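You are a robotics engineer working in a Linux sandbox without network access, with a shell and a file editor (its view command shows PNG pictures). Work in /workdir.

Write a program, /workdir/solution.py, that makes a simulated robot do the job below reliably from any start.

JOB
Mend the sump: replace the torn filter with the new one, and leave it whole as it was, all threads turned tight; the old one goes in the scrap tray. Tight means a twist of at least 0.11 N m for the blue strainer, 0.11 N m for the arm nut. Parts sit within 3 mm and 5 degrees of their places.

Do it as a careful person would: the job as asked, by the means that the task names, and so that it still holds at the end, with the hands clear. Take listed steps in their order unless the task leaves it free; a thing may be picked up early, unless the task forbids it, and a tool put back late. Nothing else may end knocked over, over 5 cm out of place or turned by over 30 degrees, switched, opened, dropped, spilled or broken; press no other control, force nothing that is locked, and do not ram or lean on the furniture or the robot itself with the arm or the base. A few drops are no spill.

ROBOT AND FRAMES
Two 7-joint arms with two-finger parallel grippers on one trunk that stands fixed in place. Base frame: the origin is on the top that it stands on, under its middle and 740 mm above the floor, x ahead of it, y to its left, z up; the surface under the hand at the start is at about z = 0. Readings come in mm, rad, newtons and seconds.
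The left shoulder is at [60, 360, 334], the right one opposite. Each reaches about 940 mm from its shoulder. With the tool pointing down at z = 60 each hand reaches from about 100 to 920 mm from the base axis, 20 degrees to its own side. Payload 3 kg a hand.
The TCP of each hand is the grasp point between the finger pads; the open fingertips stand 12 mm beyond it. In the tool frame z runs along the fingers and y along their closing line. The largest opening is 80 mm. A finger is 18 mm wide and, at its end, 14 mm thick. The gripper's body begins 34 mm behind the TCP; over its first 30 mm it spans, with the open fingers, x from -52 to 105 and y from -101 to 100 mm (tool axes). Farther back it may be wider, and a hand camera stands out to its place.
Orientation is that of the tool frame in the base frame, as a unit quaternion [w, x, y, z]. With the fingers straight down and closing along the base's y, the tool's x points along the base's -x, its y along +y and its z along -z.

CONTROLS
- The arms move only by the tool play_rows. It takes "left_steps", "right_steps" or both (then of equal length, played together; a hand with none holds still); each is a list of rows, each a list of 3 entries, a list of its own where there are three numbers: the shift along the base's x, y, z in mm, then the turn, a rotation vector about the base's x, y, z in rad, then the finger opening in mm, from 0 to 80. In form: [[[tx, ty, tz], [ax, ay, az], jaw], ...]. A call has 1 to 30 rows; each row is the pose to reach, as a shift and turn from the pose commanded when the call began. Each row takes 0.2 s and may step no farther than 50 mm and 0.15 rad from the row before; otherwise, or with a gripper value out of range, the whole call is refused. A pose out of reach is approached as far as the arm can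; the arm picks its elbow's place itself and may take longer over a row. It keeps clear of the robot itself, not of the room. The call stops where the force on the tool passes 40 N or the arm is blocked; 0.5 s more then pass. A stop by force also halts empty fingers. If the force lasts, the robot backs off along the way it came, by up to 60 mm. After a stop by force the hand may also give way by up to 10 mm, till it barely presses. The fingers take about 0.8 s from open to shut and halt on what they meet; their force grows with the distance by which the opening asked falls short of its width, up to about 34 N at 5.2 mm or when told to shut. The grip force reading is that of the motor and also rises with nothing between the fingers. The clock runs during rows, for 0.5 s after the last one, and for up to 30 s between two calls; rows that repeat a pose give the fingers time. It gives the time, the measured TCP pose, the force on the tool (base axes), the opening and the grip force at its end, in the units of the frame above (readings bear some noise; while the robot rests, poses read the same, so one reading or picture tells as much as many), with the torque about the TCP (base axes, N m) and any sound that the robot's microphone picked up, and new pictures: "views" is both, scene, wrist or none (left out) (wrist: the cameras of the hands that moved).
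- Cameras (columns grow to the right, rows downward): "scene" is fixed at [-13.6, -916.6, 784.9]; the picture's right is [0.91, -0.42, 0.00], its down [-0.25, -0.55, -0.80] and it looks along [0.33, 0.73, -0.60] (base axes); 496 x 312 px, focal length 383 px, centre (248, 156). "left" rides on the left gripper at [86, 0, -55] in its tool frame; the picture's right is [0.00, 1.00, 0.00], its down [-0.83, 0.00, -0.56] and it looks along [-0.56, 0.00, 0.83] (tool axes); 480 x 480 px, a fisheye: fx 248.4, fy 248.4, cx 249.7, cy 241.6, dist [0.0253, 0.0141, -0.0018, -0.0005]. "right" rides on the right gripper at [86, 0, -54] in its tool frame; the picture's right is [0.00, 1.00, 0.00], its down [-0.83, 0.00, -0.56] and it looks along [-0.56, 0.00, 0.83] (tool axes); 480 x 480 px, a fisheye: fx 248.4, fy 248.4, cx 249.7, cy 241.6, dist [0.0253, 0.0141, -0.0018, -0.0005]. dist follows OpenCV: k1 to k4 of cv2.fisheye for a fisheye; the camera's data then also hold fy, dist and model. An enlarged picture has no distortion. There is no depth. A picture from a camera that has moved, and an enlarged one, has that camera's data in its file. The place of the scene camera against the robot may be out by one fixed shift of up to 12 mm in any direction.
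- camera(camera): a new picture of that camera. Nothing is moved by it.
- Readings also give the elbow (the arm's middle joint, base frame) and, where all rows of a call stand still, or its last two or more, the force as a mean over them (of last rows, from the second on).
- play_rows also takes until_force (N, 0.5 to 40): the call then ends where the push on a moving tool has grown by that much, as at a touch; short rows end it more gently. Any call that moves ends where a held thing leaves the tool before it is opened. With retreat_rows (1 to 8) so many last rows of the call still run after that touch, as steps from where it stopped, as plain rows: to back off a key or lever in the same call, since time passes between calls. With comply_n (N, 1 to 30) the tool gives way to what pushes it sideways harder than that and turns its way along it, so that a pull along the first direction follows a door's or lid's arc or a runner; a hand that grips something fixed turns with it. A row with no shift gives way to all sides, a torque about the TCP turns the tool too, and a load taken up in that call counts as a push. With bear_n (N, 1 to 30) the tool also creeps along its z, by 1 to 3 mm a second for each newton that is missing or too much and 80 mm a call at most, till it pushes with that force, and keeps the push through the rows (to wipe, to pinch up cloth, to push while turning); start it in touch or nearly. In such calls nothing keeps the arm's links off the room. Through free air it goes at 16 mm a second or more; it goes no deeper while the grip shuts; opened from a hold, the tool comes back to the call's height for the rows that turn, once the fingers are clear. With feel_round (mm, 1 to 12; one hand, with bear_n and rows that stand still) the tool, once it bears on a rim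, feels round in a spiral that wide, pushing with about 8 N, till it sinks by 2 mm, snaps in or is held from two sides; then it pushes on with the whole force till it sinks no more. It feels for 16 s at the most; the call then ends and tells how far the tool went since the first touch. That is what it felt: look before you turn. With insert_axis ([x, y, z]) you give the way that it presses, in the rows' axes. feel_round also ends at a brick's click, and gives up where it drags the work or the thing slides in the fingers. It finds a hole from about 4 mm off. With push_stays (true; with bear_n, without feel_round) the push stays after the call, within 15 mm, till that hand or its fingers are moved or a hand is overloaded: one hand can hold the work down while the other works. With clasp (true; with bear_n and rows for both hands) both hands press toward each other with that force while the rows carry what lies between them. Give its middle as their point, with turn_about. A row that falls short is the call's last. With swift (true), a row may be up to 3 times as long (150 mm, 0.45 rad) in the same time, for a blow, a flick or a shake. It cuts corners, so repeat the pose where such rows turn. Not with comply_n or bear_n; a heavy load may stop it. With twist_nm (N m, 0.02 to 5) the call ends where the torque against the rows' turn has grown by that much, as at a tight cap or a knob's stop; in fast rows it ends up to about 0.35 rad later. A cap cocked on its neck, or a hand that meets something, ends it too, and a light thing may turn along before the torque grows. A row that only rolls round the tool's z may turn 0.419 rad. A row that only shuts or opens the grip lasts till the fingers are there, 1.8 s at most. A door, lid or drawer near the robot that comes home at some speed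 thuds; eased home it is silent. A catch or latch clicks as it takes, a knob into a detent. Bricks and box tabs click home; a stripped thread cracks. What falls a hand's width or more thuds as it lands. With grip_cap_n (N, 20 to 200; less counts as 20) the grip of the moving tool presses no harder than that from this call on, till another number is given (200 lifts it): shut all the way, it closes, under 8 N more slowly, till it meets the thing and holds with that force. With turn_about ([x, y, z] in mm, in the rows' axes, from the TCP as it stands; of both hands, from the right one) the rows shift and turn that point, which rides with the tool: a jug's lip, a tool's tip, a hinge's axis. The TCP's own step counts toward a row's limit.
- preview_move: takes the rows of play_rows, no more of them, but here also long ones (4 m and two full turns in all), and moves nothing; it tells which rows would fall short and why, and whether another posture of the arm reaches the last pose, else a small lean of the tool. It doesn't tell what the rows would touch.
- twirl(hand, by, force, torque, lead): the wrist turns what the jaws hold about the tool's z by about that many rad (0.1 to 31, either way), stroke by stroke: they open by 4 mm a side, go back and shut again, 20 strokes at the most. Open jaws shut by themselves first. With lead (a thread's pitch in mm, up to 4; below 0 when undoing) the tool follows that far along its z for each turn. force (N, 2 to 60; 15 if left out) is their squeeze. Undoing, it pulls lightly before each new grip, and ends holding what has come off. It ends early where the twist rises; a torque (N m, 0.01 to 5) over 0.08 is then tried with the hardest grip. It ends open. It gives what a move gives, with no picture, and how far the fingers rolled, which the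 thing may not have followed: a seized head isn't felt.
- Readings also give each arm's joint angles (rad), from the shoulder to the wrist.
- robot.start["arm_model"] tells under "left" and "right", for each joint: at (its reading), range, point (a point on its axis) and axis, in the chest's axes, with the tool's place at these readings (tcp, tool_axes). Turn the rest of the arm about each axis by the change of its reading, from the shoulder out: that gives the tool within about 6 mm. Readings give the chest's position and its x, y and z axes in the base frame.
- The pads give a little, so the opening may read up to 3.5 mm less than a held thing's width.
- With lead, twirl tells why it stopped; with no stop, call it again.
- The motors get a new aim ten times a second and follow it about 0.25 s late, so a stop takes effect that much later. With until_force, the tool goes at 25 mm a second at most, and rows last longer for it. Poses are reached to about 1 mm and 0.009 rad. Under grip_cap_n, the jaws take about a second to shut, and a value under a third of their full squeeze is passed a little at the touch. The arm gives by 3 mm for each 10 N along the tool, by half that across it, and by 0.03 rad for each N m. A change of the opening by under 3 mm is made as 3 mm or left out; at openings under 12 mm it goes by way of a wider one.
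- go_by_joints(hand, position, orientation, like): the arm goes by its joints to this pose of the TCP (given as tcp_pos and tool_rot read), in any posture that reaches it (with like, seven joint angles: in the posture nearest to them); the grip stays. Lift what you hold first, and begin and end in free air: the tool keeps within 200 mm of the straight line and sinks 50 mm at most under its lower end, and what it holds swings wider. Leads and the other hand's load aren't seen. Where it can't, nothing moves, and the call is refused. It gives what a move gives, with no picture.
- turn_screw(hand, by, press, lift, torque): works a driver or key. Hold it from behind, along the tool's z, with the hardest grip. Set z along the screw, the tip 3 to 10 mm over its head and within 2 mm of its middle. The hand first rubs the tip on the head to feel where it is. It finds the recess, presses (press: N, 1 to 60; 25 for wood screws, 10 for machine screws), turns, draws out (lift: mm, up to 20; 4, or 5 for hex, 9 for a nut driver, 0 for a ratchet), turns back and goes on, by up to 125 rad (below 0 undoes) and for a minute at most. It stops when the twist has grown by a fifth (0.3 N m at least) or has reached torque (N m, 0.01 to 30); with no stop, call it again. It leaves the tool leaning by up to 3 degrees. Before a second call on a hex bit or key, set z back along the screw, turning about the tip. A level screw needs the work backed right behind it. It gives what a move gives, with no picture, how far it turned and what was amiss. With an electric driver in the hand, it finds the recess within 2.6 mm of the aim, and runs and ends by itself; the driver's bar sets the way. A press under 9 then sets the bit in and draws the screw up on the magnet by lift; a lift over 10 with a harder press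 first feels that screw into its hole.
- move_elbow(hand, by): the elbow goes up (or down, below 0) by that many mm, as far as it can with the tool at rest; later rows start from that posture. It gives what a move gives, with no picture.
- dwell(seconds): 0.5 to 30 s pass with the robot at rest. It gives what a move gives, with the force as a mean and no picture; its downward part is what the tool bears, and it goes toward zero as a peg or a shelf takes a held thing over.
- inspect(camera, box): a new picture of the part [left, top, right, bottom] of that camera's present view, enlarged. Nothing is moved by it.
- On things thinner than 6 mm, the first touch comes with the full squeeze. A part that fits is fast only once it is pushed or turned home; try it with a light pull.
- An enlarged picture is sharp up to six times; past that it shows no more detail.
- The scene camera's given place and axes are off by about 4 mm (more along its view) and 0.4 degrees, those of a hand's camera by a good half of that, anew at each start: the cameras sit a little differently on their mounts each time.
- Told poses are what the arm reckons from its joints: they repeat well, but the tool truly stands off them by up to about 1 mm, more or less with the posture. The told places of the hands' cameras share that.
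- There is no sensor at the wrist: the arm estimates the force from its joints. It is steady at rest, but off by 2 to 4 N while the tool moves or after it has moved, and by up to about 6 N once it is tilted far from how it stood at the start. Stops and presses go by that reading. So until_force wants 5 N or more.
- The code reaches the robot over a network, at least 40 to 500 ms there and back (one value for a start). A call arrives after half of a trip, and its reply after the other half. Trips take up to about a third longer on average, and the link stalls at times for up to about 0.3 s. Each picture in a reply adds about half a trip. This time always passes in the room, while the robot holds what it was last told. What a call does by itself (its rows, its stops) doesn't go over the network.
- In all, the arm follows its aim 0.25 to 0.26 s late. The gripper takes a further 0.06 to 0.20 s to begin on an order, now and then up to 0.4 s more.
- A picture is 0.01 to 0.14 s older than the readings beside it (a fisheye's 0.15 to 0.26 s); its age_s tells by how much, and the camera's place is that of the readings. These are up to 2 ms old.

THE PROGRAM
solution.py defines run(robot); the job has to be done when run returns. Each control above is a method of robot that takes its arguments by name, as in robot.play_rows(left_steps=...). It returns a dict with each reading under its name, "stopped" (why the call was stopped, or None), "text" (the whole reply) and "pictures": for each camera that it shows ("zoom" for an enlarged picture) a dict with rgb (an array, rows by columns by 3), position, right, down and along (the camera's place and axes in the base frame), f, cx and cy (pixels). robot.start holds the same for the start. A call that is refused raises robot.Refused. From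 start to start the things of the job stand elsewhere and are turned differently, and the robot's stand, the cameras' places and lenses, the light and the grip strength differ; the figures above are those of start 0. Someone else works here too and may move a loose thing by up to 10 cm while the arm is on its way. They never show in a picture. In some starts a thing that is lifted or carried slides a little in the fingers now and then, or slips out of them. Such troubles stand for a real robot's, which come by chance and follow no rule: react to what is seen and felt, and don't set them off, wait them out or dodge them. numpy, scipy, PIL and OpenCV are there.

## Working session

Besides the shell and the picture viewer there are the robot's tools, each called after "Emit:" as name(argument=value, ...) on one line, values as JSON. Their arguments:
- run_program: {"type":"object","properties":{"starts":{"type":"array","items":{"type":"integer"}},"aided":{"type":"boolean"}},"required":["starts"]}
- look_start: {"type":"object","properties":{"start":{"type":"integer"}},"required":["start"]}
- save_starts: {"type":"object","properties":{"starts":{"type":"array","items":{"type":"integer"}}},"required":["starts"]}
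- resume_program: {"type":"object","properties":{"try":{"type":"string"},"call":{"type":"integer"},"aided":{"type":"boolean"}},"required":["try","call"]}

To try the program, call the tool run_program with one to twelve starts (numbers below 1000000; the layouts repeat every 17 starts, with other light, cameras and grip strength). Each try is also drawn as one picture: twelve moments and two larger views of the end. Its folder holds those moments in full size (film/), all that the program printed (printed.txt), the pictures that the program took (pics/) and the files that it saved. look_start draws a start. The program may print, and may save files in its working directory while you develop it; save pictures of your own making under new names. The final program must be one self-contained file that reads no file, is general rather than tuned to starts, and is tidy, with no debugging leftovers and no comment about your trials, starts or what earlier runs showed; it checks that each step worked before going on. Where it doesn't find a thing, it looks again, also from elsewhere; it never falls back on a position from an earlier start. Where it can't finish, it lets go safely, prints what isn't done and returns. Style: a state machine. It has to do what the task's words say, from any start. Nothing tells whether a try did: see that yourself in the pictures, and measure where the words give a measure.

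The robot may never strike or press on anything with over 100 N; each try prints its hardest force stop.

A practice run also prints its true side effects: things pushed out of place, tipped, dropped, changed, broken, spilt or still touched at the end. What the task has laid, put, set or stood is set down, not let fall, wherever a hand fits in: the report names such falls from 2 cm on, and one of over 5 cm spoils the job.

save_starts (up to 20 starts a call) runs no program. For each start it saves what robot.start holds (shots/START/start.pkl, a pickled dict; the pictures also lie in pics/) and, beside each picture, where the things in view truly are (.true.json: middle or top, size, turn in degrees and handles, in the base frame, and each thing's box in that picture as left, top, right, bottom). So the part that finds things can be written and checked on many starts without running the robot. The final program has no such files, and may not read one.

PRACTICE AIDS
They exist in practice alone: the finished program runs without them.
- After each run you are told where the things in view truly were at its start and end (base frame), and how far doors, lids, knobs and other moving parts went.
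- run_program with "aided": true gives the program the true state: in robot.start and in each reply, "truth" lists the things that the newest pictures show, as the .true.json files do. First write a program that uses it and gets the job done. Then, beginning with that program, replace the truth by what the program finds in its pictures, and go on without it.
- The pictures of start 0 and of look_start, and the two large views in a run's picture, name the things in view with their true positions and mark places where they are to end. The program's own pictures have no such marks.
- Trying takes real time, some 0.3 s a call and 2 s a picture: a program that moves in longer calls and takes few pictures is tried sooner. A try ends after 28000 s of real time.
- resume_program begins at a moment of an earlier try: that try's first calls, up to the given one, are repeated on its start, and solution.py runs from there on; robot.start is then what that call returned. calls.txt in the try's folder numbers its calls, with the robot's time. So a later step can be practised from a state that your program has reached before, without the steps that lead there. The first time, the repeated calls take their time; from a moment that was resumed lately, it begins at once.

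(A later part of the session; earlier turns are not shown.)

Emit:
run_program(starts=[100,101,102,103,104,105,106,107,108,109,110,111], aided=true)

```text
start 100: the program ran to its end; ended at 2078 s after 951 calls; force stops 0; side effects: none; picture: runs/050_start100/film.png
truly, at the start (base frame, mm): filter middle [164.0, -166.0, 29.0], turned -148.0 degrees; steel screen middle [370.0, -50.0, 81.0], turned -90.0 degrees; spray arm middle [370.0, -95.0, 123.0], turned -90.0 degrees; blue strainer middle [370.0, -10.0, 72.0], turned -90.0 degrees; arm nut middle [370.0, -95.0, 146.0], turned -90.0 degrees; scrap tray top [348.0, -432.0, 4.0], turned -93.0 degrees; sump leaflet middle [595.0, 90.0, 133.0], turned -86.0 degrees; scrap tray middle [348.0, -432.0, 14.0], turned -93.0 degrees
truly, at the end (base frame, mm): steel screen middle [370.0, -50.0, 81.0], turned -90.0 degrees; spray arm middle [370.0, -94.0, 123.0], turned -90.0 degrees; blue strainer middle [370.0, -10.0, 72.0], turned -6.0 degrees; arm nut middle [370.0, -95.0, 146.0], turned 94.0 degrees; torn filter middle [347.0, -433.0, 33.0], turned -164.0 degrees; scrap tray top [348.0, -432.0, 4.0], turned -93.0 degrees
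@138 TAKE_OFF arm nut: Trouble: the arm nut slipped in the right hand.
@213 TAKE_OFF steel screen: Trouble: the steel screen slipped in the right hand.
@230 TAKE_OFF steel screen: Trouble: the steel screen slipped in the right hand.
@260 TURN_OVER steel screen: Trouble: no hand can get at the steel screen.
@268 NUDGE steel screen: Trouble: the steel screen isn't where it was.
@335 TURN_OVER steel screen: Trouble: no hand can get at the steel screen.
@339 NUDGE steel screen: Trouble: the steel screen isn't where it was.
@507 SCRAP torn filter: Trouble: the torn filter slipped in the right hand.
@579 PUT_IN filter: Trouble: the filter slipped in the left hand.
@588 SET_RIGHT filter: Trouble: no hand can get at the filter.
@606 SET_RIGHT filter: Trouble: no hand can get at the filter.
@803 PUT_IN blue strainer: The blue strainer is tight: it bore 0.40 N m.
@834 PUT_IN arm nut: Trouble: no hand can get at the arm nut.
@933 PUT_IN arm nut: The arm nut is tight: it bore 0.65 N m.
@951 CHECK : The sump is mended.

start 101: the program ran to its end; ended at 2213 s after 948 calls; force stops 0; side effects: dw screen was dropped, not set down; dw arm was dropped, not set down; picture: runs/050_start101/film.png
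truly, at the start (base frame, mm): filter middle [145.0, -252.0, 29.0], turned 92.0 degrees; steel screen middle [320.0, -50.0, 81.0], turned -90.0 degrees; spray arm middle [320.0, -95.0, 123.0], turned -90.0 degrees; blue strainer middle [320.0, -10.0, 72.0], turned -90.0 degrees; arm nut middle [320.0, -95.0, 146.0], turned -90.0 degrees; scrap tray top [468.0, -386.0, 4.0], turned -58.0 degrees; sump leaflet middle [550.0, 134.0, 133.0], turned -81.0 degrees; scrap tray middle [468.0, -386.0, 14.0], turned -58.0 degrees
truly, at the end (base frame, mm): steel screen middle [319.0, -50.0, 81.0], turned -90.0 degrees; spray arm middle [320.0, -95.0, 123.0], turned -90.0 degrees; blue strainer middle [320.0, -10.0, 72.0], turned -7.0 degrees; arm nut middle [320.0, -95.0, 146.0], turned 150.0 degrees; torn filter middle [469.0, -387.0, 33.0], turned -119.0 degrees; scrap tray top [468.0, -386.0, 4.0], turned -58.0 degrees; sump leaflet middle [557.0, 142.0, 133.0], turned -80.0 degrees; scrap tray middle [468.0, -386.0, 14.0], turned -58.0 degrees
@155 TAKE_OFF spray arm: Trouble: the spray arm slipped in the right hand.
@316 PUT_IN filter: Trouble: the filter slipped in the left hand.
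@325 SET_RIGHT filter: Trouble: no hand can get at the filter.
@343 SET_RIGHT filter: Trouble: no hand can get at the filter.
@547 PUT_IN steel screen: Trouble: the steel screen slipped in the right hand.
@568 SET_RIGHT steel screen: Trouble: the fingers met something on their way down to the steel screen.
@592 SET_RIGHT steel screen: Trouble: the fingers met something on their way down to the steel screen.
@747 PUT_IN blue strainer: The blue strainer is tight: it bore 0.36 N m.
@930 PUT_IN arm nut: The arm nut is tight: it bore 0.59 N m.
@948 CHECK : The sump is mended.

start 102: the program ran to its end; ended at 1234 s after 625 calls; force stops 0; side effects: none; picture: runs/050_start102/film.png
truly, at the start (base frame, mm): filter middle [252.0, -309.0, 29.0], turned 118.0 degrees; steel screen middle [320.0, -50.0, 81.0], turned -90.0 degrees; spray arm middle [320.0, -95.0, 123.0], turned -90.0 degrees; blue strainer middle [320.0, -10.0, 72.0], turned -90.0 degrees; arm nut middle [320.0, -95.0, 146.0], turned -90.0 degrees; scrap tray top [361.0, -405.0, 4.0], turned -95.0 degrees; sump leaflet middle [564.0, 181.0, 133.0], turned -84.0 degrees; scrap tray middle [361.0, -405.0, 14.0], turned -95.0 degrees
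truly, at the end (base frame, mm): steel screen middle [321.0, -50.0, 81.0], turned -90.0 degrees; spray arm middle [73.0, -52.0, 11.0], turned -162.0 degrees; blue strainer middle [320.0, -10.0, 72.0], turned -96.0 degrees; arm nut middle [612.0, -190.0, 11.0], turned -154.0 degrees; torn filter middle [359.0, -406.0, 33.0], turned -127.0 degrees; scrap tray top [361.0, -405.0, 4.0], turned -95.0 degrees
@134 TAKE_OFF arm nut: Trouble: the arm nut slipped in the left hand.
@217 TAKE_OFF blue strainer: Trouble: the blue strainer has slid in the fingers.
@368 PUT_IN steel screen: Trouble: the steel screen slipped in the right hand.
@381 PUT_IN steel screen: Trouble: the steel screen isn't where it was.
@400 SET_RIGHT steel screen: Trouble: the fingers met something on their way down to the steel screen.
@502 PUT_IN blue strainer: The blue strainer is tight: it bore 0.44 N m.
@527 PUT_IN spray arm: Trouble: the spray arm slipped in the right hand.
@531 TURN_OVER spray arm: Trouble: no hand can get at the spray arm.
@531 NUDGE spray arm: Trouble: there is no clear way for the right hand.
@531 TURN_OVER spray arm: Trouble: no hand can get at the spray arm.
@535 NUDGE spray arm: Trouble: the spray arm isn't where it was.
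@544 NUDGE spray arm: Trouble: the spray arm isn't where it was.
@622 RECOVER : Giving up: can't find the spray arm.
@625 RECOVER : Not in place: spray arm, arm nut

start 103: the program ran to its end; ended at 1160 s after 628 calls; force stops 0; side effects: none; picture: runs/050_start103/film.png
truly, at the start (base frame, mm): filter middle [148.0, -210.0, 29.0], turned 145.0 degrees; steel screen middle [370.0, -100.0, 81.0], turned -90.0 degrees; spray arm middle [370.0, -145.0, 123.0], turned -90.0 degrees; blue strainer middle [370.0, -60.0, 72.0], turned -90.0 degrees; arm nut middle [370.0, -145.0, 146.0], turned -90.0 degrees; scrap tray top [469.0, -356.0, 4.0], turned -59.0 degrees; sump leaflet middle [603.0, 118.0, 133.0], turned -87.0 degrees; scrap tray middle [469.0, -356.0, 14.0], turned -59.0 degrees
truly, at the end (base frame, mm): steel screen middle [371.0, -100.0, 81.0], turned -90.0 degrees; spray arm middle [370.0, -144.0, 123.0], turned -90.0 degrees; blue strainer middle [370.0, -60.0, 72.0], turned -43.0 degrees; arm nut middle [370.0, -145.0, 146.0], turned -32.0 degrees; torn filter middle [479.0, -367.0, 33.0], turned -141.0 degrees; scrap tray top [474.0, -368.0, 4.0], turned -60.0 degrees; scrap tray middle [474.0, -368.0, 14.0], turned -60.0 degrees
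@155 TAKE_OFF spray arm: Trouble: the spray arm slipped in the right hand.
@190 TAKE_OFF blue strainer: Trouble: the blue strainer slipped in the left hand.
@237 TAKE_OFF steel screen: Trouble: the steel screen slipped in the right hand.
@462 PUT_IN blue strainer: The blue strainer is tight: it bore 0.48 N m.
@606 PUT_IN arm nut: The arm nut is tight: it bore 0.40 N m.
@628 CHECK : The sump is mended.

start 104: the program ran to its end; ended at 1278 s after 707 calls; force stops 0; side effects: none; picture: runs/050_start104/film.png
truly, at the start (base frame, mm): filter middle [133.0, -210.0, 29.0], turned -41.0 degrees; steel screen middle [370.0, -100.0, 81.0], turned -90.0 degrees; spray arm middle [370.0, -145.0, 123.0], turned -90.0 degrees; blue strainer middle [370.0, -60.0, 72.0], turned -90.0 degrees; arm nut middle [370.0, -145.0, 146.0], turned -90.0 degrees; scrap tray top [262.0, -428.0, 4.0], turned 10.0 degrees; sump leaflet middle [590.0, 130.0, 133.0], turned -78.0 degrees; scrap tray middle [262.0, -428.0, 14.0], turned 10.0 degrees
truly, at the end (base frame, mm): steel screen middle [371.0, -100.0, 81.0], turned -90.0 degrees; spray arm middle [370.0, -146.0, 123.0], turned 90.0 degrees; blue strainer middle [370.0, -60.0, 72.0], turned -99.0 degrees; arm nut middle [370.0, -145.0, 146.0], turned -90.0 degrees; torn filter middle [266.0, -430.0, 33.0], turned 40.0 degrees; scrap tray top [262.0, -428.0, 4.0], turned 10.0 degrees; sump leaflet middle [590.0, 130.0, 133.0], turned -78.0 degrees
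@155 TAKE_OFF spray arm: Trouble: the spray arm slipped in the right hand.
@310 PUT_IN filter: Trouble: the filter slipped in the left hand.
@406 PUT_IN steel screen: Trouble: the steel screen slipped in the right hand.
@510 PUT_IN blue strainer: The blue strainer is tight: it bore 0.30 N m.
@685 PUT_IN arm nut: The arm nut is tight: it bore 0.74 N m.
@707 CHECK : The sump is mended.

start 105: the program ran to its end; ended at 1992 s after 859 calls; force stops 1, the hardest at 40 N; side effects: none; picture: runs/050_start105/film.png
truly, at the start (base frame, mm): filter middle [245.0, -350.0, 29.0], turned 87.0 degrees; steel screen middle [370.0, -150.0, 81.0], turned -90.0 degrees; spray arm middle [370.0, -195.0, 123.0], turned -90.0 degrees; blue strainer middle [370.0, -110.0, 72.0], turned -90.0 degrees; arm nut middle [370.0, -195.0, 146.0], turned -90.0 degrees; scrap tray top [523.0, -362.0, 4.0], turned -125.0 degrees; scrap tray middle [523.0, -362.0, 14.0], turned -125.0 degrees; sump leaflet middle [586.0, 138.0, 133.0], turned -90.0 degrees
truly, at the end (base frame, mm): filter middle [245.0, -350.0, 29.0], turned 87.0 degrees; steel screen middle [371.0, -531.0, 11.0], turned 120.0 degrees; spray arm middle [453.0, -577.0, 23.0], turned 85.0 degrees; blue strainer middle [370.0, 191.0, 25.0], turned -136.0 degrees; arm nut middle [230.0, 50.0, 11.0], turned -87.0 degrees; torn filter middle [175.0, 157.0, 29.0], turned 78.0 degrees; scrap tray top [523.0, -362.0, 4.0], turned -125.0 degrees; sump leaflet middle [586.0, 138.0, 133.0], turned -90.0 degrees
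@151 TAKE_OFF spray arm: Trouble: the spray arm slipped in the left hand.
@161 TURN_OVER spray arm: Trouble: no hand can get at the spray arm.
@235 TURN_OVER spray arm: Trouble: no hand can get at the spray arm.
@243 NUDGE spray arm: Trouble: the spray arm isn't where it was.
@556 SCRAP torn filter: Trouble: the torn filter slipped in the right hand.
@602 SCRAP torn filter: Trouble: the torn filter slipped in the right hand.
@620 SET_RIGHT torn filter: Trouble: the torn filter didn't come to stand.
@625 RECOVER : Trouble: there is no clear way for the right hand.
@630 RECOVER : Trouble: there is no clear way for the right hand.
@851 RECOVER : Giving up: can't free the hands.
@859 RECOVER : Not in place: torn filter, filter, steel screen, blue strainer, spray arm, arm nut

start 106: the program ran to its end; ended at 1733 s after 722 calls; force stops 0; side effects: none; picture: runs/050_start106/film.png
truly, at the start (base frame, mm): filter middle [279.0, -256.0, 29.0], turned -67.0 degrees; steel screen middle [320.0, -50.0, 81.0], turned -90.0 degrees; spray arm middle [320.0, -95.0, 123.0], turned -90.0 degrees; blue strainer middle [320.0, -10.0, 72.0], turned -90.0 degrees; arm nut middle [320.0, -95.0, 146.0], turned -90.0 degrees; scrap tray top [506.0, -351.0, 4.0], turned -92.0 degrees; sump leaflet middle [582.0, 182.0, 133.0], turned -87.0 degrees; scrap tray middle [506.0, -351.0, 14.0], turned -92.0 degrees
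truly, at the end (base frame, mm): steel screen middle [321.0, -50.0, 81.0], turned -90.0 degrees; spray arm middle [465.0, -73.0, 20.0], turned -96.0 degrees; blue strainer middle [320.0, -10.0, 72.0], turned 149.0 degrees; arm nut middle [491.0, -170.0, 11.0], turned -75.0 degrees; torn filter middle [510.0, -351.0, 33.0], turned -138.0 degrees; scrap tray top [506.0, -351.0, 4.0], turned -92.0 degrees
@155 TAKE_OFF spray arm: Trouble: the spray arm slipped in the right hand.
@245 TURN_OVER spray arm: Trouble: no hand can get at the spray arm.
@442 PUT_IN blue strainer: Trouble: the blue strainer slipped in the left hand.
@514 PUT_IN blue strainer: Trouble: the blue strainer slipped in the left hand.
@587 PUT_IN blue strainer: The blue strainer is tight: it bore 0.64 N m.
@592 TURN_OVER spray arm: Trouble: no hand can get at the spray arm.
@601 NUDGE spray arm: Trouble: the spray arm isn't where it was.
@614 NUDGE spray arm: Trouble: the spray arm isn't where it was.
@719 RECOVER : Giving up: can't find the spray arm.
@722 RECOVER : Not in place: spray arm, arm nut

start 107: the program ran to its end; ended at 2812 s after 947 calls; force stops 0; side effects: none; picture: runs/050_start107/film.png
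truly, at the start (base frame, mm): filter middle [416.0, -254.0, 29.0], turned 156.0 degrees; steel screen middle [320.0, -50.0, 81.0], turned -90.0 degrees; spray arm middle [320.0, -95.0, 123.0], turned -90.0 degrees; blue strainer middle [320.0, -10.0, 72.0], turned -90.0 degrees; arm nut middle [320.0, -95.0, 146.0], turned -90.0 degrees; scrap tray top [298.0, -420.0, 4.0], turned -121.0 degrees; sump leaflet middle [585.0, 210.0, 133.0], turned -88.0 degrees; scrap tray middle [298.0, -420.0, 14.0], turned -121.0 degrees
truly, at the end (base frame, mm): filter middle [401.0, -259.0, 29.0], turned 148.0 degrees; steel screen middle [474.0, -156.0, 17.0], turned -75.0 degrees; spray arm middle [351.0, 509.0, 11.0], turned 1.0 degrees; blue strainer middle [390.0, 250.0, 25.0], turned -99.0 degrees; arm nut middle [310.0, 171.0, 11.0], turned -63.0 degrees; torn filter middle [320.0, -10.0, 41.0], turned -90.0 degrees; scrap tray top [298.0, -420.0, 4.0], turned -121.0 degrees
@155 TAKE_OFF spray arm: Trouble: the spray arm slipped in the right hand.
@251 TURN_OVER spray arm: Trouble: no hand can get at the spray arm.
@325 TURN_OVER spray arm: Trouble: no hand can get at the spray arm.
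@329 NUDGE spray arm: Trouble: the spray arm isn't where it was.
@400 NUDGE spray arm: Trouble: the spray arm isn't where it was.
@693 FIND spray arm: Trouble: the spray arm is nowhere to be seen.
@862 TAKE_OFF blue strainer: Trouble: the blue strainer slipped in the left hand.
@910 TAKE_OFF steel screen: Trouble: the steel screen slipped in the right hand.
@936 SET_RIGHT steel screen: Trouble: there is no room for the steel screen.
@937 RECOVER : Trouble: there is no room for the steel screen.
@940 RECOVER : Giving up: can't free the hands.
@947 RECOVER : Not in place: torn filter, filter, steel screen, blue strainer, spray arm, arm nut

start 108: the program ran to its end; ended at 2191 s after 948 calls; force stops 1, the hardest at 40 N; side effects: none; picture: runs/050_start108/film.png
truly, at the start (base frame, mm): filter middle [254.0, -283.0, 29.0], turned -134.0 degrees; steel screen middle [320.0, -50.0, 81.0], turned -90.0 degrees; spray arm middle [320.0, -95.0, 123.0], turned -90.0 degrees; blue strainer middle [320.0, -10.0, 72.0], turned -90.0 degrees; arm nut middle [320.0, -95.0, 146.0], turned -90.0 degrees; scrap tray top [407.0, -386.0, 4.0], turned -61.0 degrees; sump leaflet middle [526.0, 269.0, 133.0], turned -91.0 degrees; scrap tray middle [407.0, -386.0, 14.0], turned -61.0 degrees
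truly, at the end (base frame, mm): steel screen middle [320.0, -50.0, 81.0], turned -90.0 degrees; spray arm middle [319.0, -94.0, 123.0], turned -90.0 degrees; blue strainer middle [320.0, -10.0, 72.0], turned -40.0 degrees; arm nut middle [320.0, -95.0, 146.0], turned 46.0 degrees; torn filter middle [410.0, -384.0, 33.0], turned -123.0 degrees; scrap tray top [407.0, -386.0, 4.0], turned -61.0 degrees; sump leaflet middle [524.0, 268.0, 133.0], turned -91.0 degrees; scrap tray middle [407.0, -386.0, 14.0], turned -61.0 degrees
@134 TAKE_OFF arm nut: Trouble: the arm nut slipped in the left hand.
@165 SET_RIGHT arm nut: Trouble: no hand can get at the arm nut.
@187 SET_RIGHT arm nut: Trouble: no hand can get at the arm nut.
@254 SET_RIGHT arm nut: Trouble: the arm nut doesn't come free.
@270 SET_RIGHT arm nut: Trouble: the arm nut isn't between the fingers as it should be.
@457 PUT_IN filter: Trouble: the filter slipped in the left hand.
@466 SET_RIGHT filter: Trouble: no hand can get at the filter.
@484 SET_RIGHT filter: Trouble: no hand can get at the filter.
@589 PUT_IN filter: Trouble: the filter slipped in the left hand.
@626 SET_RIGHT filter: Trouble: the filter isn't where it was.
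@643 SET_RIGHT filter: Trouble: the left hand met something on its way down.
@668 SET_RIGHT filter: Trouble: there is no clear way for the right hand.
@812 PUT_IN blue strainer: The blue strainer is tight: it bore 0.51 N m.
@930 PUT_IN arm nut: The arm nut is tight: it bore 0.44 N m.
@948 CHECK : The sump is mended.

start 109: the program ran to its end; ended at 1270 s after 495 calls; force stops 0; side effects: none; picture: runs/050_start109/film.png
truly, at the start (base frame, mm): filter middle [235.0, -485.0, 29.0], turned 67.0 degrees; steel screen middle [370.0, -200.0, 81.0], turned -90.0 degrees; spray arm middle [370.0, -245.0, 123.0], turned -90.0 degrees; blue strainer middle [370.0, -160.0, 72.0], turned -90.0 degrees; arm nut middle [370.0, -245.0, 146.0], turned -90.0 degrees; scrap tray top [479.0, -492.0, 4.0], turned -106.0 degrees; scrap tray middle [479.0, -492.0, 14.0], turned -106.0 degrees; sump leaflet middle [577.0, 149.0, 133.0], turned -72.0 degrees
truly, at the end (base frame, mm): filter middle [368.0, -159.0, 61.0], turned -99.0 degrees; steel screen middle [271.0, -651.0, 11.0], turned -165.0 degrees; spray arm middle [271.0, 90.0, 11.0], turned -165.0 degrees; blue strainer middle [530.0, -191.0, 25.0], turned -125.0 degrees; arm nut middle [250.0, 9.0, 11.0], turned -85.0 degrees; torn filter middle [482.0, -494.0, 33.0], turned -161.0 degrees
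@311 PUT_IN filter: Trouble: the filter slipped in the left hand.
@321 SET_RIGHT filter: Trouble: no hand can get at the filter.
@339 SET_RIGHT filter: Trouble: no hand can get at the filter.
@492 NUDGE filter: Giving up: can't find the filter.
@495 NUDGE filter: Not in place: filter, steel screen, blue strainer, spray arm, arm nut

start 110: the program ran to its end; ended at 850 s after 436 calls; force stops 0; side effects: none; picture: runs/050_start110/film.png
truly, at the start (base frame, mm): filter middle [266.0, -239.0, 29.0], turned 58.0 degrees; steel screen middle [320.0, -50.0, 81.0], turned -90.0 degrees; spray arm middle [320.0, -95.0, 123.0], turned -90.0 degrees; blue strainer middle [320.0, -10.0, 72.0], turned -90.0 degrees; arm nut middle [320.0, -95.0, 146.0], turned -90.0 degrees; scrap tray top [404.0, -423.0, 4.0], turned -67.0 degrees; scrap tray middle [404.0, -423.0, 14.0], turned -67.0 degrees; sump leaflet middle [536.0, 243.0, 133.0], turned -92.0 degrees
truly, at the end (base frame, mm): filter middle [320.0, -10.0, 41.0], turned 84.0 degrees; steel screen middle [460.0, -122.0, 17.0], turned -86.0 degrees; spray arm middle [571.0, -389.0, 11.0], turned -90.0 degrees; blue strainer middle [350.0, 169.0, 25.0], turned -83.0 degrees; arm nut middle [429.0, -251.0, 11.0], turned -134.0 degrees; torn filter middle [407.0, -424.0, 33.0], turned 172.0 degrees; scrap tray top [404.0, -423.0, 4.0], turned -67.0 degrees
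@195 TAKE_OFF blue strainer: Trouble: the blue strainer slipped in the left hand.
@263 SCRAP torn filter: Trouble: the torn filter slipped in the left hand.
@286 SET_RIGHT torn filter: Trouble: there is no clear way for the right hand.
@291 RECOVER : Trouble: there is no clear way for the right hand.
@398 PUT_IN steel screen: Trouble: the steel screen slipped in the right hand.
@424 SET_RIGHT steel screen: Trouble: there is no room for the steel screen.
@425 RECOVER : Trouble: there is no room for the steel screen.
@428 RECOVER : Giving up: can't free the hands.
@436 RECOVER : Not in place: steel screen, blue strainer, spray arm, arm nut

start 111: the program ran to its end; ended at 1301 s after 535 calls; force stops 0; side effects: dw torn on the floor; dw torn was dropped, not set down; picture: runs/050_start111/film.png
truly, at the start (base frame, mm): filter middle [307.0, -406.0, 29.0], turned 92.0 degrees; steel screen middle [320.0, -50.0, 81.0], turned -90.0 degrees; spray arm middle [320.0, -95.0, 123.0], turned -90.0 degrees; blue strainer middle [320.0, -10.0, 72.0], turned -90.0 degrees; arm nut middle [320.0, -95.0, 146.0], turned -90.0 degrees; scrap tray top [478.0, -289.0, 4.0], turned -94.0 degrees; sump leaflet middle [550.0, 148.0, 133.0], turned -84.0 degrees; scrap tray middle [478.0, -289.0, 14.0], turned -94.0 degrees
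truly, at the end (base frame, mm): 
@155 TAKE_OFF spray arm: Trouble: the spray arm slipped in the right hand.
@258 SCRAP torn filter: Trouble: the torn filter slipped in the right hand.
@310 SET_RIGHT torn filter: Trouble: no hand can get at the torn filter.
@310 NUDGE torn filter: Trouble: not even a fingertip can shift the torn filter.
@319 SET_RIGHT torn filter: Trouble: no hand can get at the torn filter.
@319 NUDGE torn filter: Trouble: not even a fingertip can shift the torn filter.
@532 RECOVER : Giving up: can't find the torn filter.
@535 RECOVER : Not in place: torn filter, filter, steel screen, blue strainer, spray arm, arm nut
```

```bash
cd /workdir && ls && wc -l src/* && cat build.sh && ls runs | tail -30
```

```text
__pycache__
bare.py
base_x.py
build.sh
cam_x.py
cmp2.py
cmp_plan.py
drops.py
drops.sh
drops2.py
dv.py
e1.py
e2.py
e3.py
ed.py
ev_align.py
ev_ask2.py
ev_askew.py
ev_cal.py
ev_col.py
ev_grip.py
ev_hand.py
ev_lie.py
ev_seat.py
ev_sight.py
ev_start.py
final_038.py
fit2.py
fit3.py
fit4.py
fitdims.py
fk.py
hook.py
kin_x.py
leaf.py
lg.sh
mont.py
off.py
perch.py
pics
reach.py
runs
shots
smoke.py
solution.py
spray_views.pkl
src
src_029
src_034
src_037
src_040
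src_049
src_v1
start0
t.png
t1.py
t10.py
t11.py
t2.py
t3.py
t4.py
t5.py
t6.py
t7.py
t8.py
t9.py
tight.sh
tmp
unused.py
why.py
why2.py
why3.py
why4.py
   218 src/a_geom.py
   209 src/b_parts.py
   337 src/c_vision.py
   263 src/d_arm.py
   233 src/e_bench.py
   278 src/f_scout.py
   369 src/g_fitter.py
   182 src/h_job.py
   112 src/z_dev.py
  2201 total
#!/bin/bash
# usage: build.sh final | build.sh [resume-state.pkl] [hook.py]
cd /workdir
if [ "$1" = final ]; then cat src/[a-y]_*.py > solution.py
else (cat src/[a-y]_*.py; echo; echo "RESUME = '${1:+/workdir/$1}'"; echo "HOOK = '${2:+/workdir/$2}'"; cat src/z_dev.py) > solution.py; fi
python3 -m py_compile solution.py && wc -l solution.py
041_start88
041_start89
041_start90
041_start91
041_start92
041_start94
041_start96
041_start97
041_start98
041_start99
042_start91
043_start97
044_start97
045_start97
046_start88
047_start88
048_start88
049_start88
050_start100
050_start101
050_start102
050_start103
050_start104
050_start105
050_start106
050_start107
050_start108
050_start109
050_start110
050_start111
```

```bash
cd /workdir && cat src/h_job.py
```

```text
# ---------------------------------------------------------------------------------------------
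# The job
# ---------------------------------------------------------------------------------------------

class State(Enum):
    SURVEY = "look the bench over"
    FIND = "find the {}"
    TAKE_OFF = "take the {} off the sump"
    SET_RIGHT = "set the {} upright on the table"
    TURN_OVER = "turn the {} over"
    NUDGE = "push the {} to where it can be gripped"
    SCRAP = "put the {} in the scrap tray"
    PUT_IN = "put the {} in its place"
    CHECK = "check the work"
    RECOVER = "free the hands"
    DONE = "rest"


ORDER = ("torn filter", "filter", "steel screen", "blue strainer", "spray arm", "arm nut")
MOST_VISITS = {State.FIND: 10, State.CHECK: 4, State.RECOVER: 60}    # to one state with one thing
USUAL_VISITS = 15


class Job(Fitter):
    def __init__(self, robot):
        super().__init__(robot)
        self.parts = [self.things[name] for name in ORDER]
        self.checked = False

    def next_state(self):
        """What is to be done next, as things stand, and with which thing."""
        if not self.kept_free:
            return State.SURVEY, None
        for thing in (self.tray, *self.parts):
            if thing.pose is None:
                return State.FIND, thing
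        torn, *_, spray_arm, nut = self.parts
        torn.fitted = torn.fitted and self.in_tray(torn.pose, torn)
        to_do = [part for part in self.parts if not part.fitted]
        if not to_do:
            return State.DONE if self.checked else State.CHECK, None
        self.checked, due = False, to_do[0]
        scrap = due is torn
        covering = [part for part in self.parts[self.parts.index(due) + 1:] if part.seated]
        perched = [part for part in self.parts if part.perched]
        if perched:
            overhead = [spray_arm] if spray_arm.seated and not nut.seated else []
            due = max(perched + overhead, key=lambda part: apply(part.pose, part.middle)[2])
            if due.seated:
                return State.TAKE_OFF, due
        elif covering and (due.seated or not scrap):
            return State.TAKE_OFF, covering[-1]
        if not (due.round or due.is_upright()):
            return State.TURN_OVER, due
        if due.perched or not due.is_upright():
            return State.SET_RIGHT, due
        return State.SCRAP if scrap else State.PUT_IN, due

    def survey(self, _):
        if not self.bench.bare.any():
            for arm in self.arms:
                self.study(View(self.robot.start["pictures"][arm.side], arm), arm)
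        for arm, lookout in zip(self.arms, (0, 1)):
            if arm.sump is None:
                self.travel(arm, self.lookouts(arm)[lookout])
                self.look(arm)
                if self.sump.pose is None:
                    self.find(self.sump)
                self.measure_sump(arm)
        for thing in (self.tray, self.things["filter"]):
            if thing.pose is None:
                self.find(thing)
        both = [Stance(arm, thing.grips[0]) for arm in self.arms]
        self.kept_free = [self.bench.spot(thing, thing.rests[0], both, self.sump.pose[:3, 3])[:3, 3]]

    def clear_away(self, thing):
        self.put_aside(self.fetch(thing))

    def turn_over(self, thing):
        giver = self.fetch(thing)
        taker, = (arm for arm in self.arms if arm is not giver)
        self.pass_over(giver, taker)
        self.put_aside(taker)

    def scrap(self, thing):
        arm = self.fetch(thing, lifted(self.tray.pose, TRAY_FLOOR))
        for _ in range(3):
            where = lifted(self.tray.pose, TRAY_FLOOR)
            tool = self.bench.stance(arm, thing, arm.grip, where, self.bench.heights()).tool
            if tool is None:
                break
            self.travel(arm, lifted(tool, 110), tool)
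            self.sight(arm, self.tray)
            if gap(self.tray.pose, where) < 15:
                self.set_down(arm, lifted(self.tray.pose, TRAY_FLOOR))
                thing.fitted = True
                return
        raise Trouble(f"the {arm.side} hand doesn't get to the scrap tray")

    def put_in(self, thing):
        arm = self.fetch(thing, self.sump.pose @ thing.seat, in_sump=True)
        self.insert(arm)
        if thing.pitch:
            self.screw_in(arm)
        thing.seated, thing.fell = True, False
        self.note_sump(self.sump.pose)
        self.withdraw(arm)
        self.travel(arm, lifted(arm.aim, 30))
        if not self.confirm(self.look(arm), thing):
            thing.lose(thing.pose, fell=True)
            raise Trouble(f"the {thing.name} hasn't stayed in its seat")
        thing.fitted = True

    def check(self, _):
        """See that the torn filter lies in the tray and the outer parts sit, and clear the hands away."""
        arm, torn = self.handiest(self.tray.pose[:3, 3]), self.parts[0]
        self.travel(arm, self.viewpoint(arm, self.tray.pose[:3, 3], 0, 200))
        self.sight(arm, self.tray)
        self.sight(arm, torn)
        arm, views = self.handiest(self.sump.pose[:3, 3]), []
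        for roll in (60, -60):
            self.travel(arm, self.viewpoint(arm, self.sump.pose[:3, 3], roll, 230))
            views.append(self.look(arm))
        for part in self.parts[2:]:
            part.fitted = any(self.confirm(view, part) for view in views)
        for arm in sorted(self.arms, key=lambda arm: arm.resting):
            self.straighten(arm)
        self.checked = True

    def recover(self, _):
        """Let go of what stands on something, set down what is carried, and lift the hands clear."""
        for arm in self.arms:
            carried, low = arm.held if arm.held and arm.held.pose is None else None, arm.aim[2, 3] < 200
            if carried and not (low and arm.feel(arm.aim[2, 3] + 25, force=20)):
                self.put_aside(arm)
            elif low:
                if carried:
                    carried.lose(arm.carried(), fell=True)
                self.withdraw(arm)

    def work(self, state, thing):
        """Do the work of this state. Returns the next state and its thing."""
        steps = {State.SURVEY: self.survey, State.FIND: self.find, State.TAKE_OFF: self.clear_away,
                 State.SET_RIGHT: self.clear_away, State.TURN_OVER: self.turn_over, State.NUDGE: self.nudge,
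                 State.SCRAP: self.scrap, State.PUT_IN: self.put_in, State.CHECK: self.check,
                 State.RECOVER: self.recover}
        try:
            steps[state](thing)
        except NoGrip as trouble:
            print(f"Trouble: {trouble}.")
            return State.NUDGE, thing
        except (Trouble, self.robot.Refused) as trouble:
            print(f"Trouble: {trouble}.")
            return State.RECOVER, None
        return self.next_state()

    def give_up(self, state, thing):
        print(f"Giving up: can't {state.value.format(thing and thing.name)}.")
        for arm in self.arms:
            try:
                if arm.held and arm.held.pose is None:
                    arm.feel(0)
                if arm.held:
                    self.withdraw(arm)
                self.retire(arm)
            except (Trouble, self.robot.Refused) as trouble:
                print(f"Trouble: {trouble}.")
        print("Not in place:", ", ".join(part.name for part in self.parts if not part.fitted) or "nothing")


def run(robot):
    job, visits = Job(robot), Counter()
    state, thing = job.next_state()
    while state is not State.DONE:
        visits[state, thing] += 1
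        if visits[state, thing] > MOST_VISITS.get(state, USUAL_VISITS):
            job.give_up(state, thing)
            return
        state, thing = job.work(state, thing)
    print("The sump is mended.")
```

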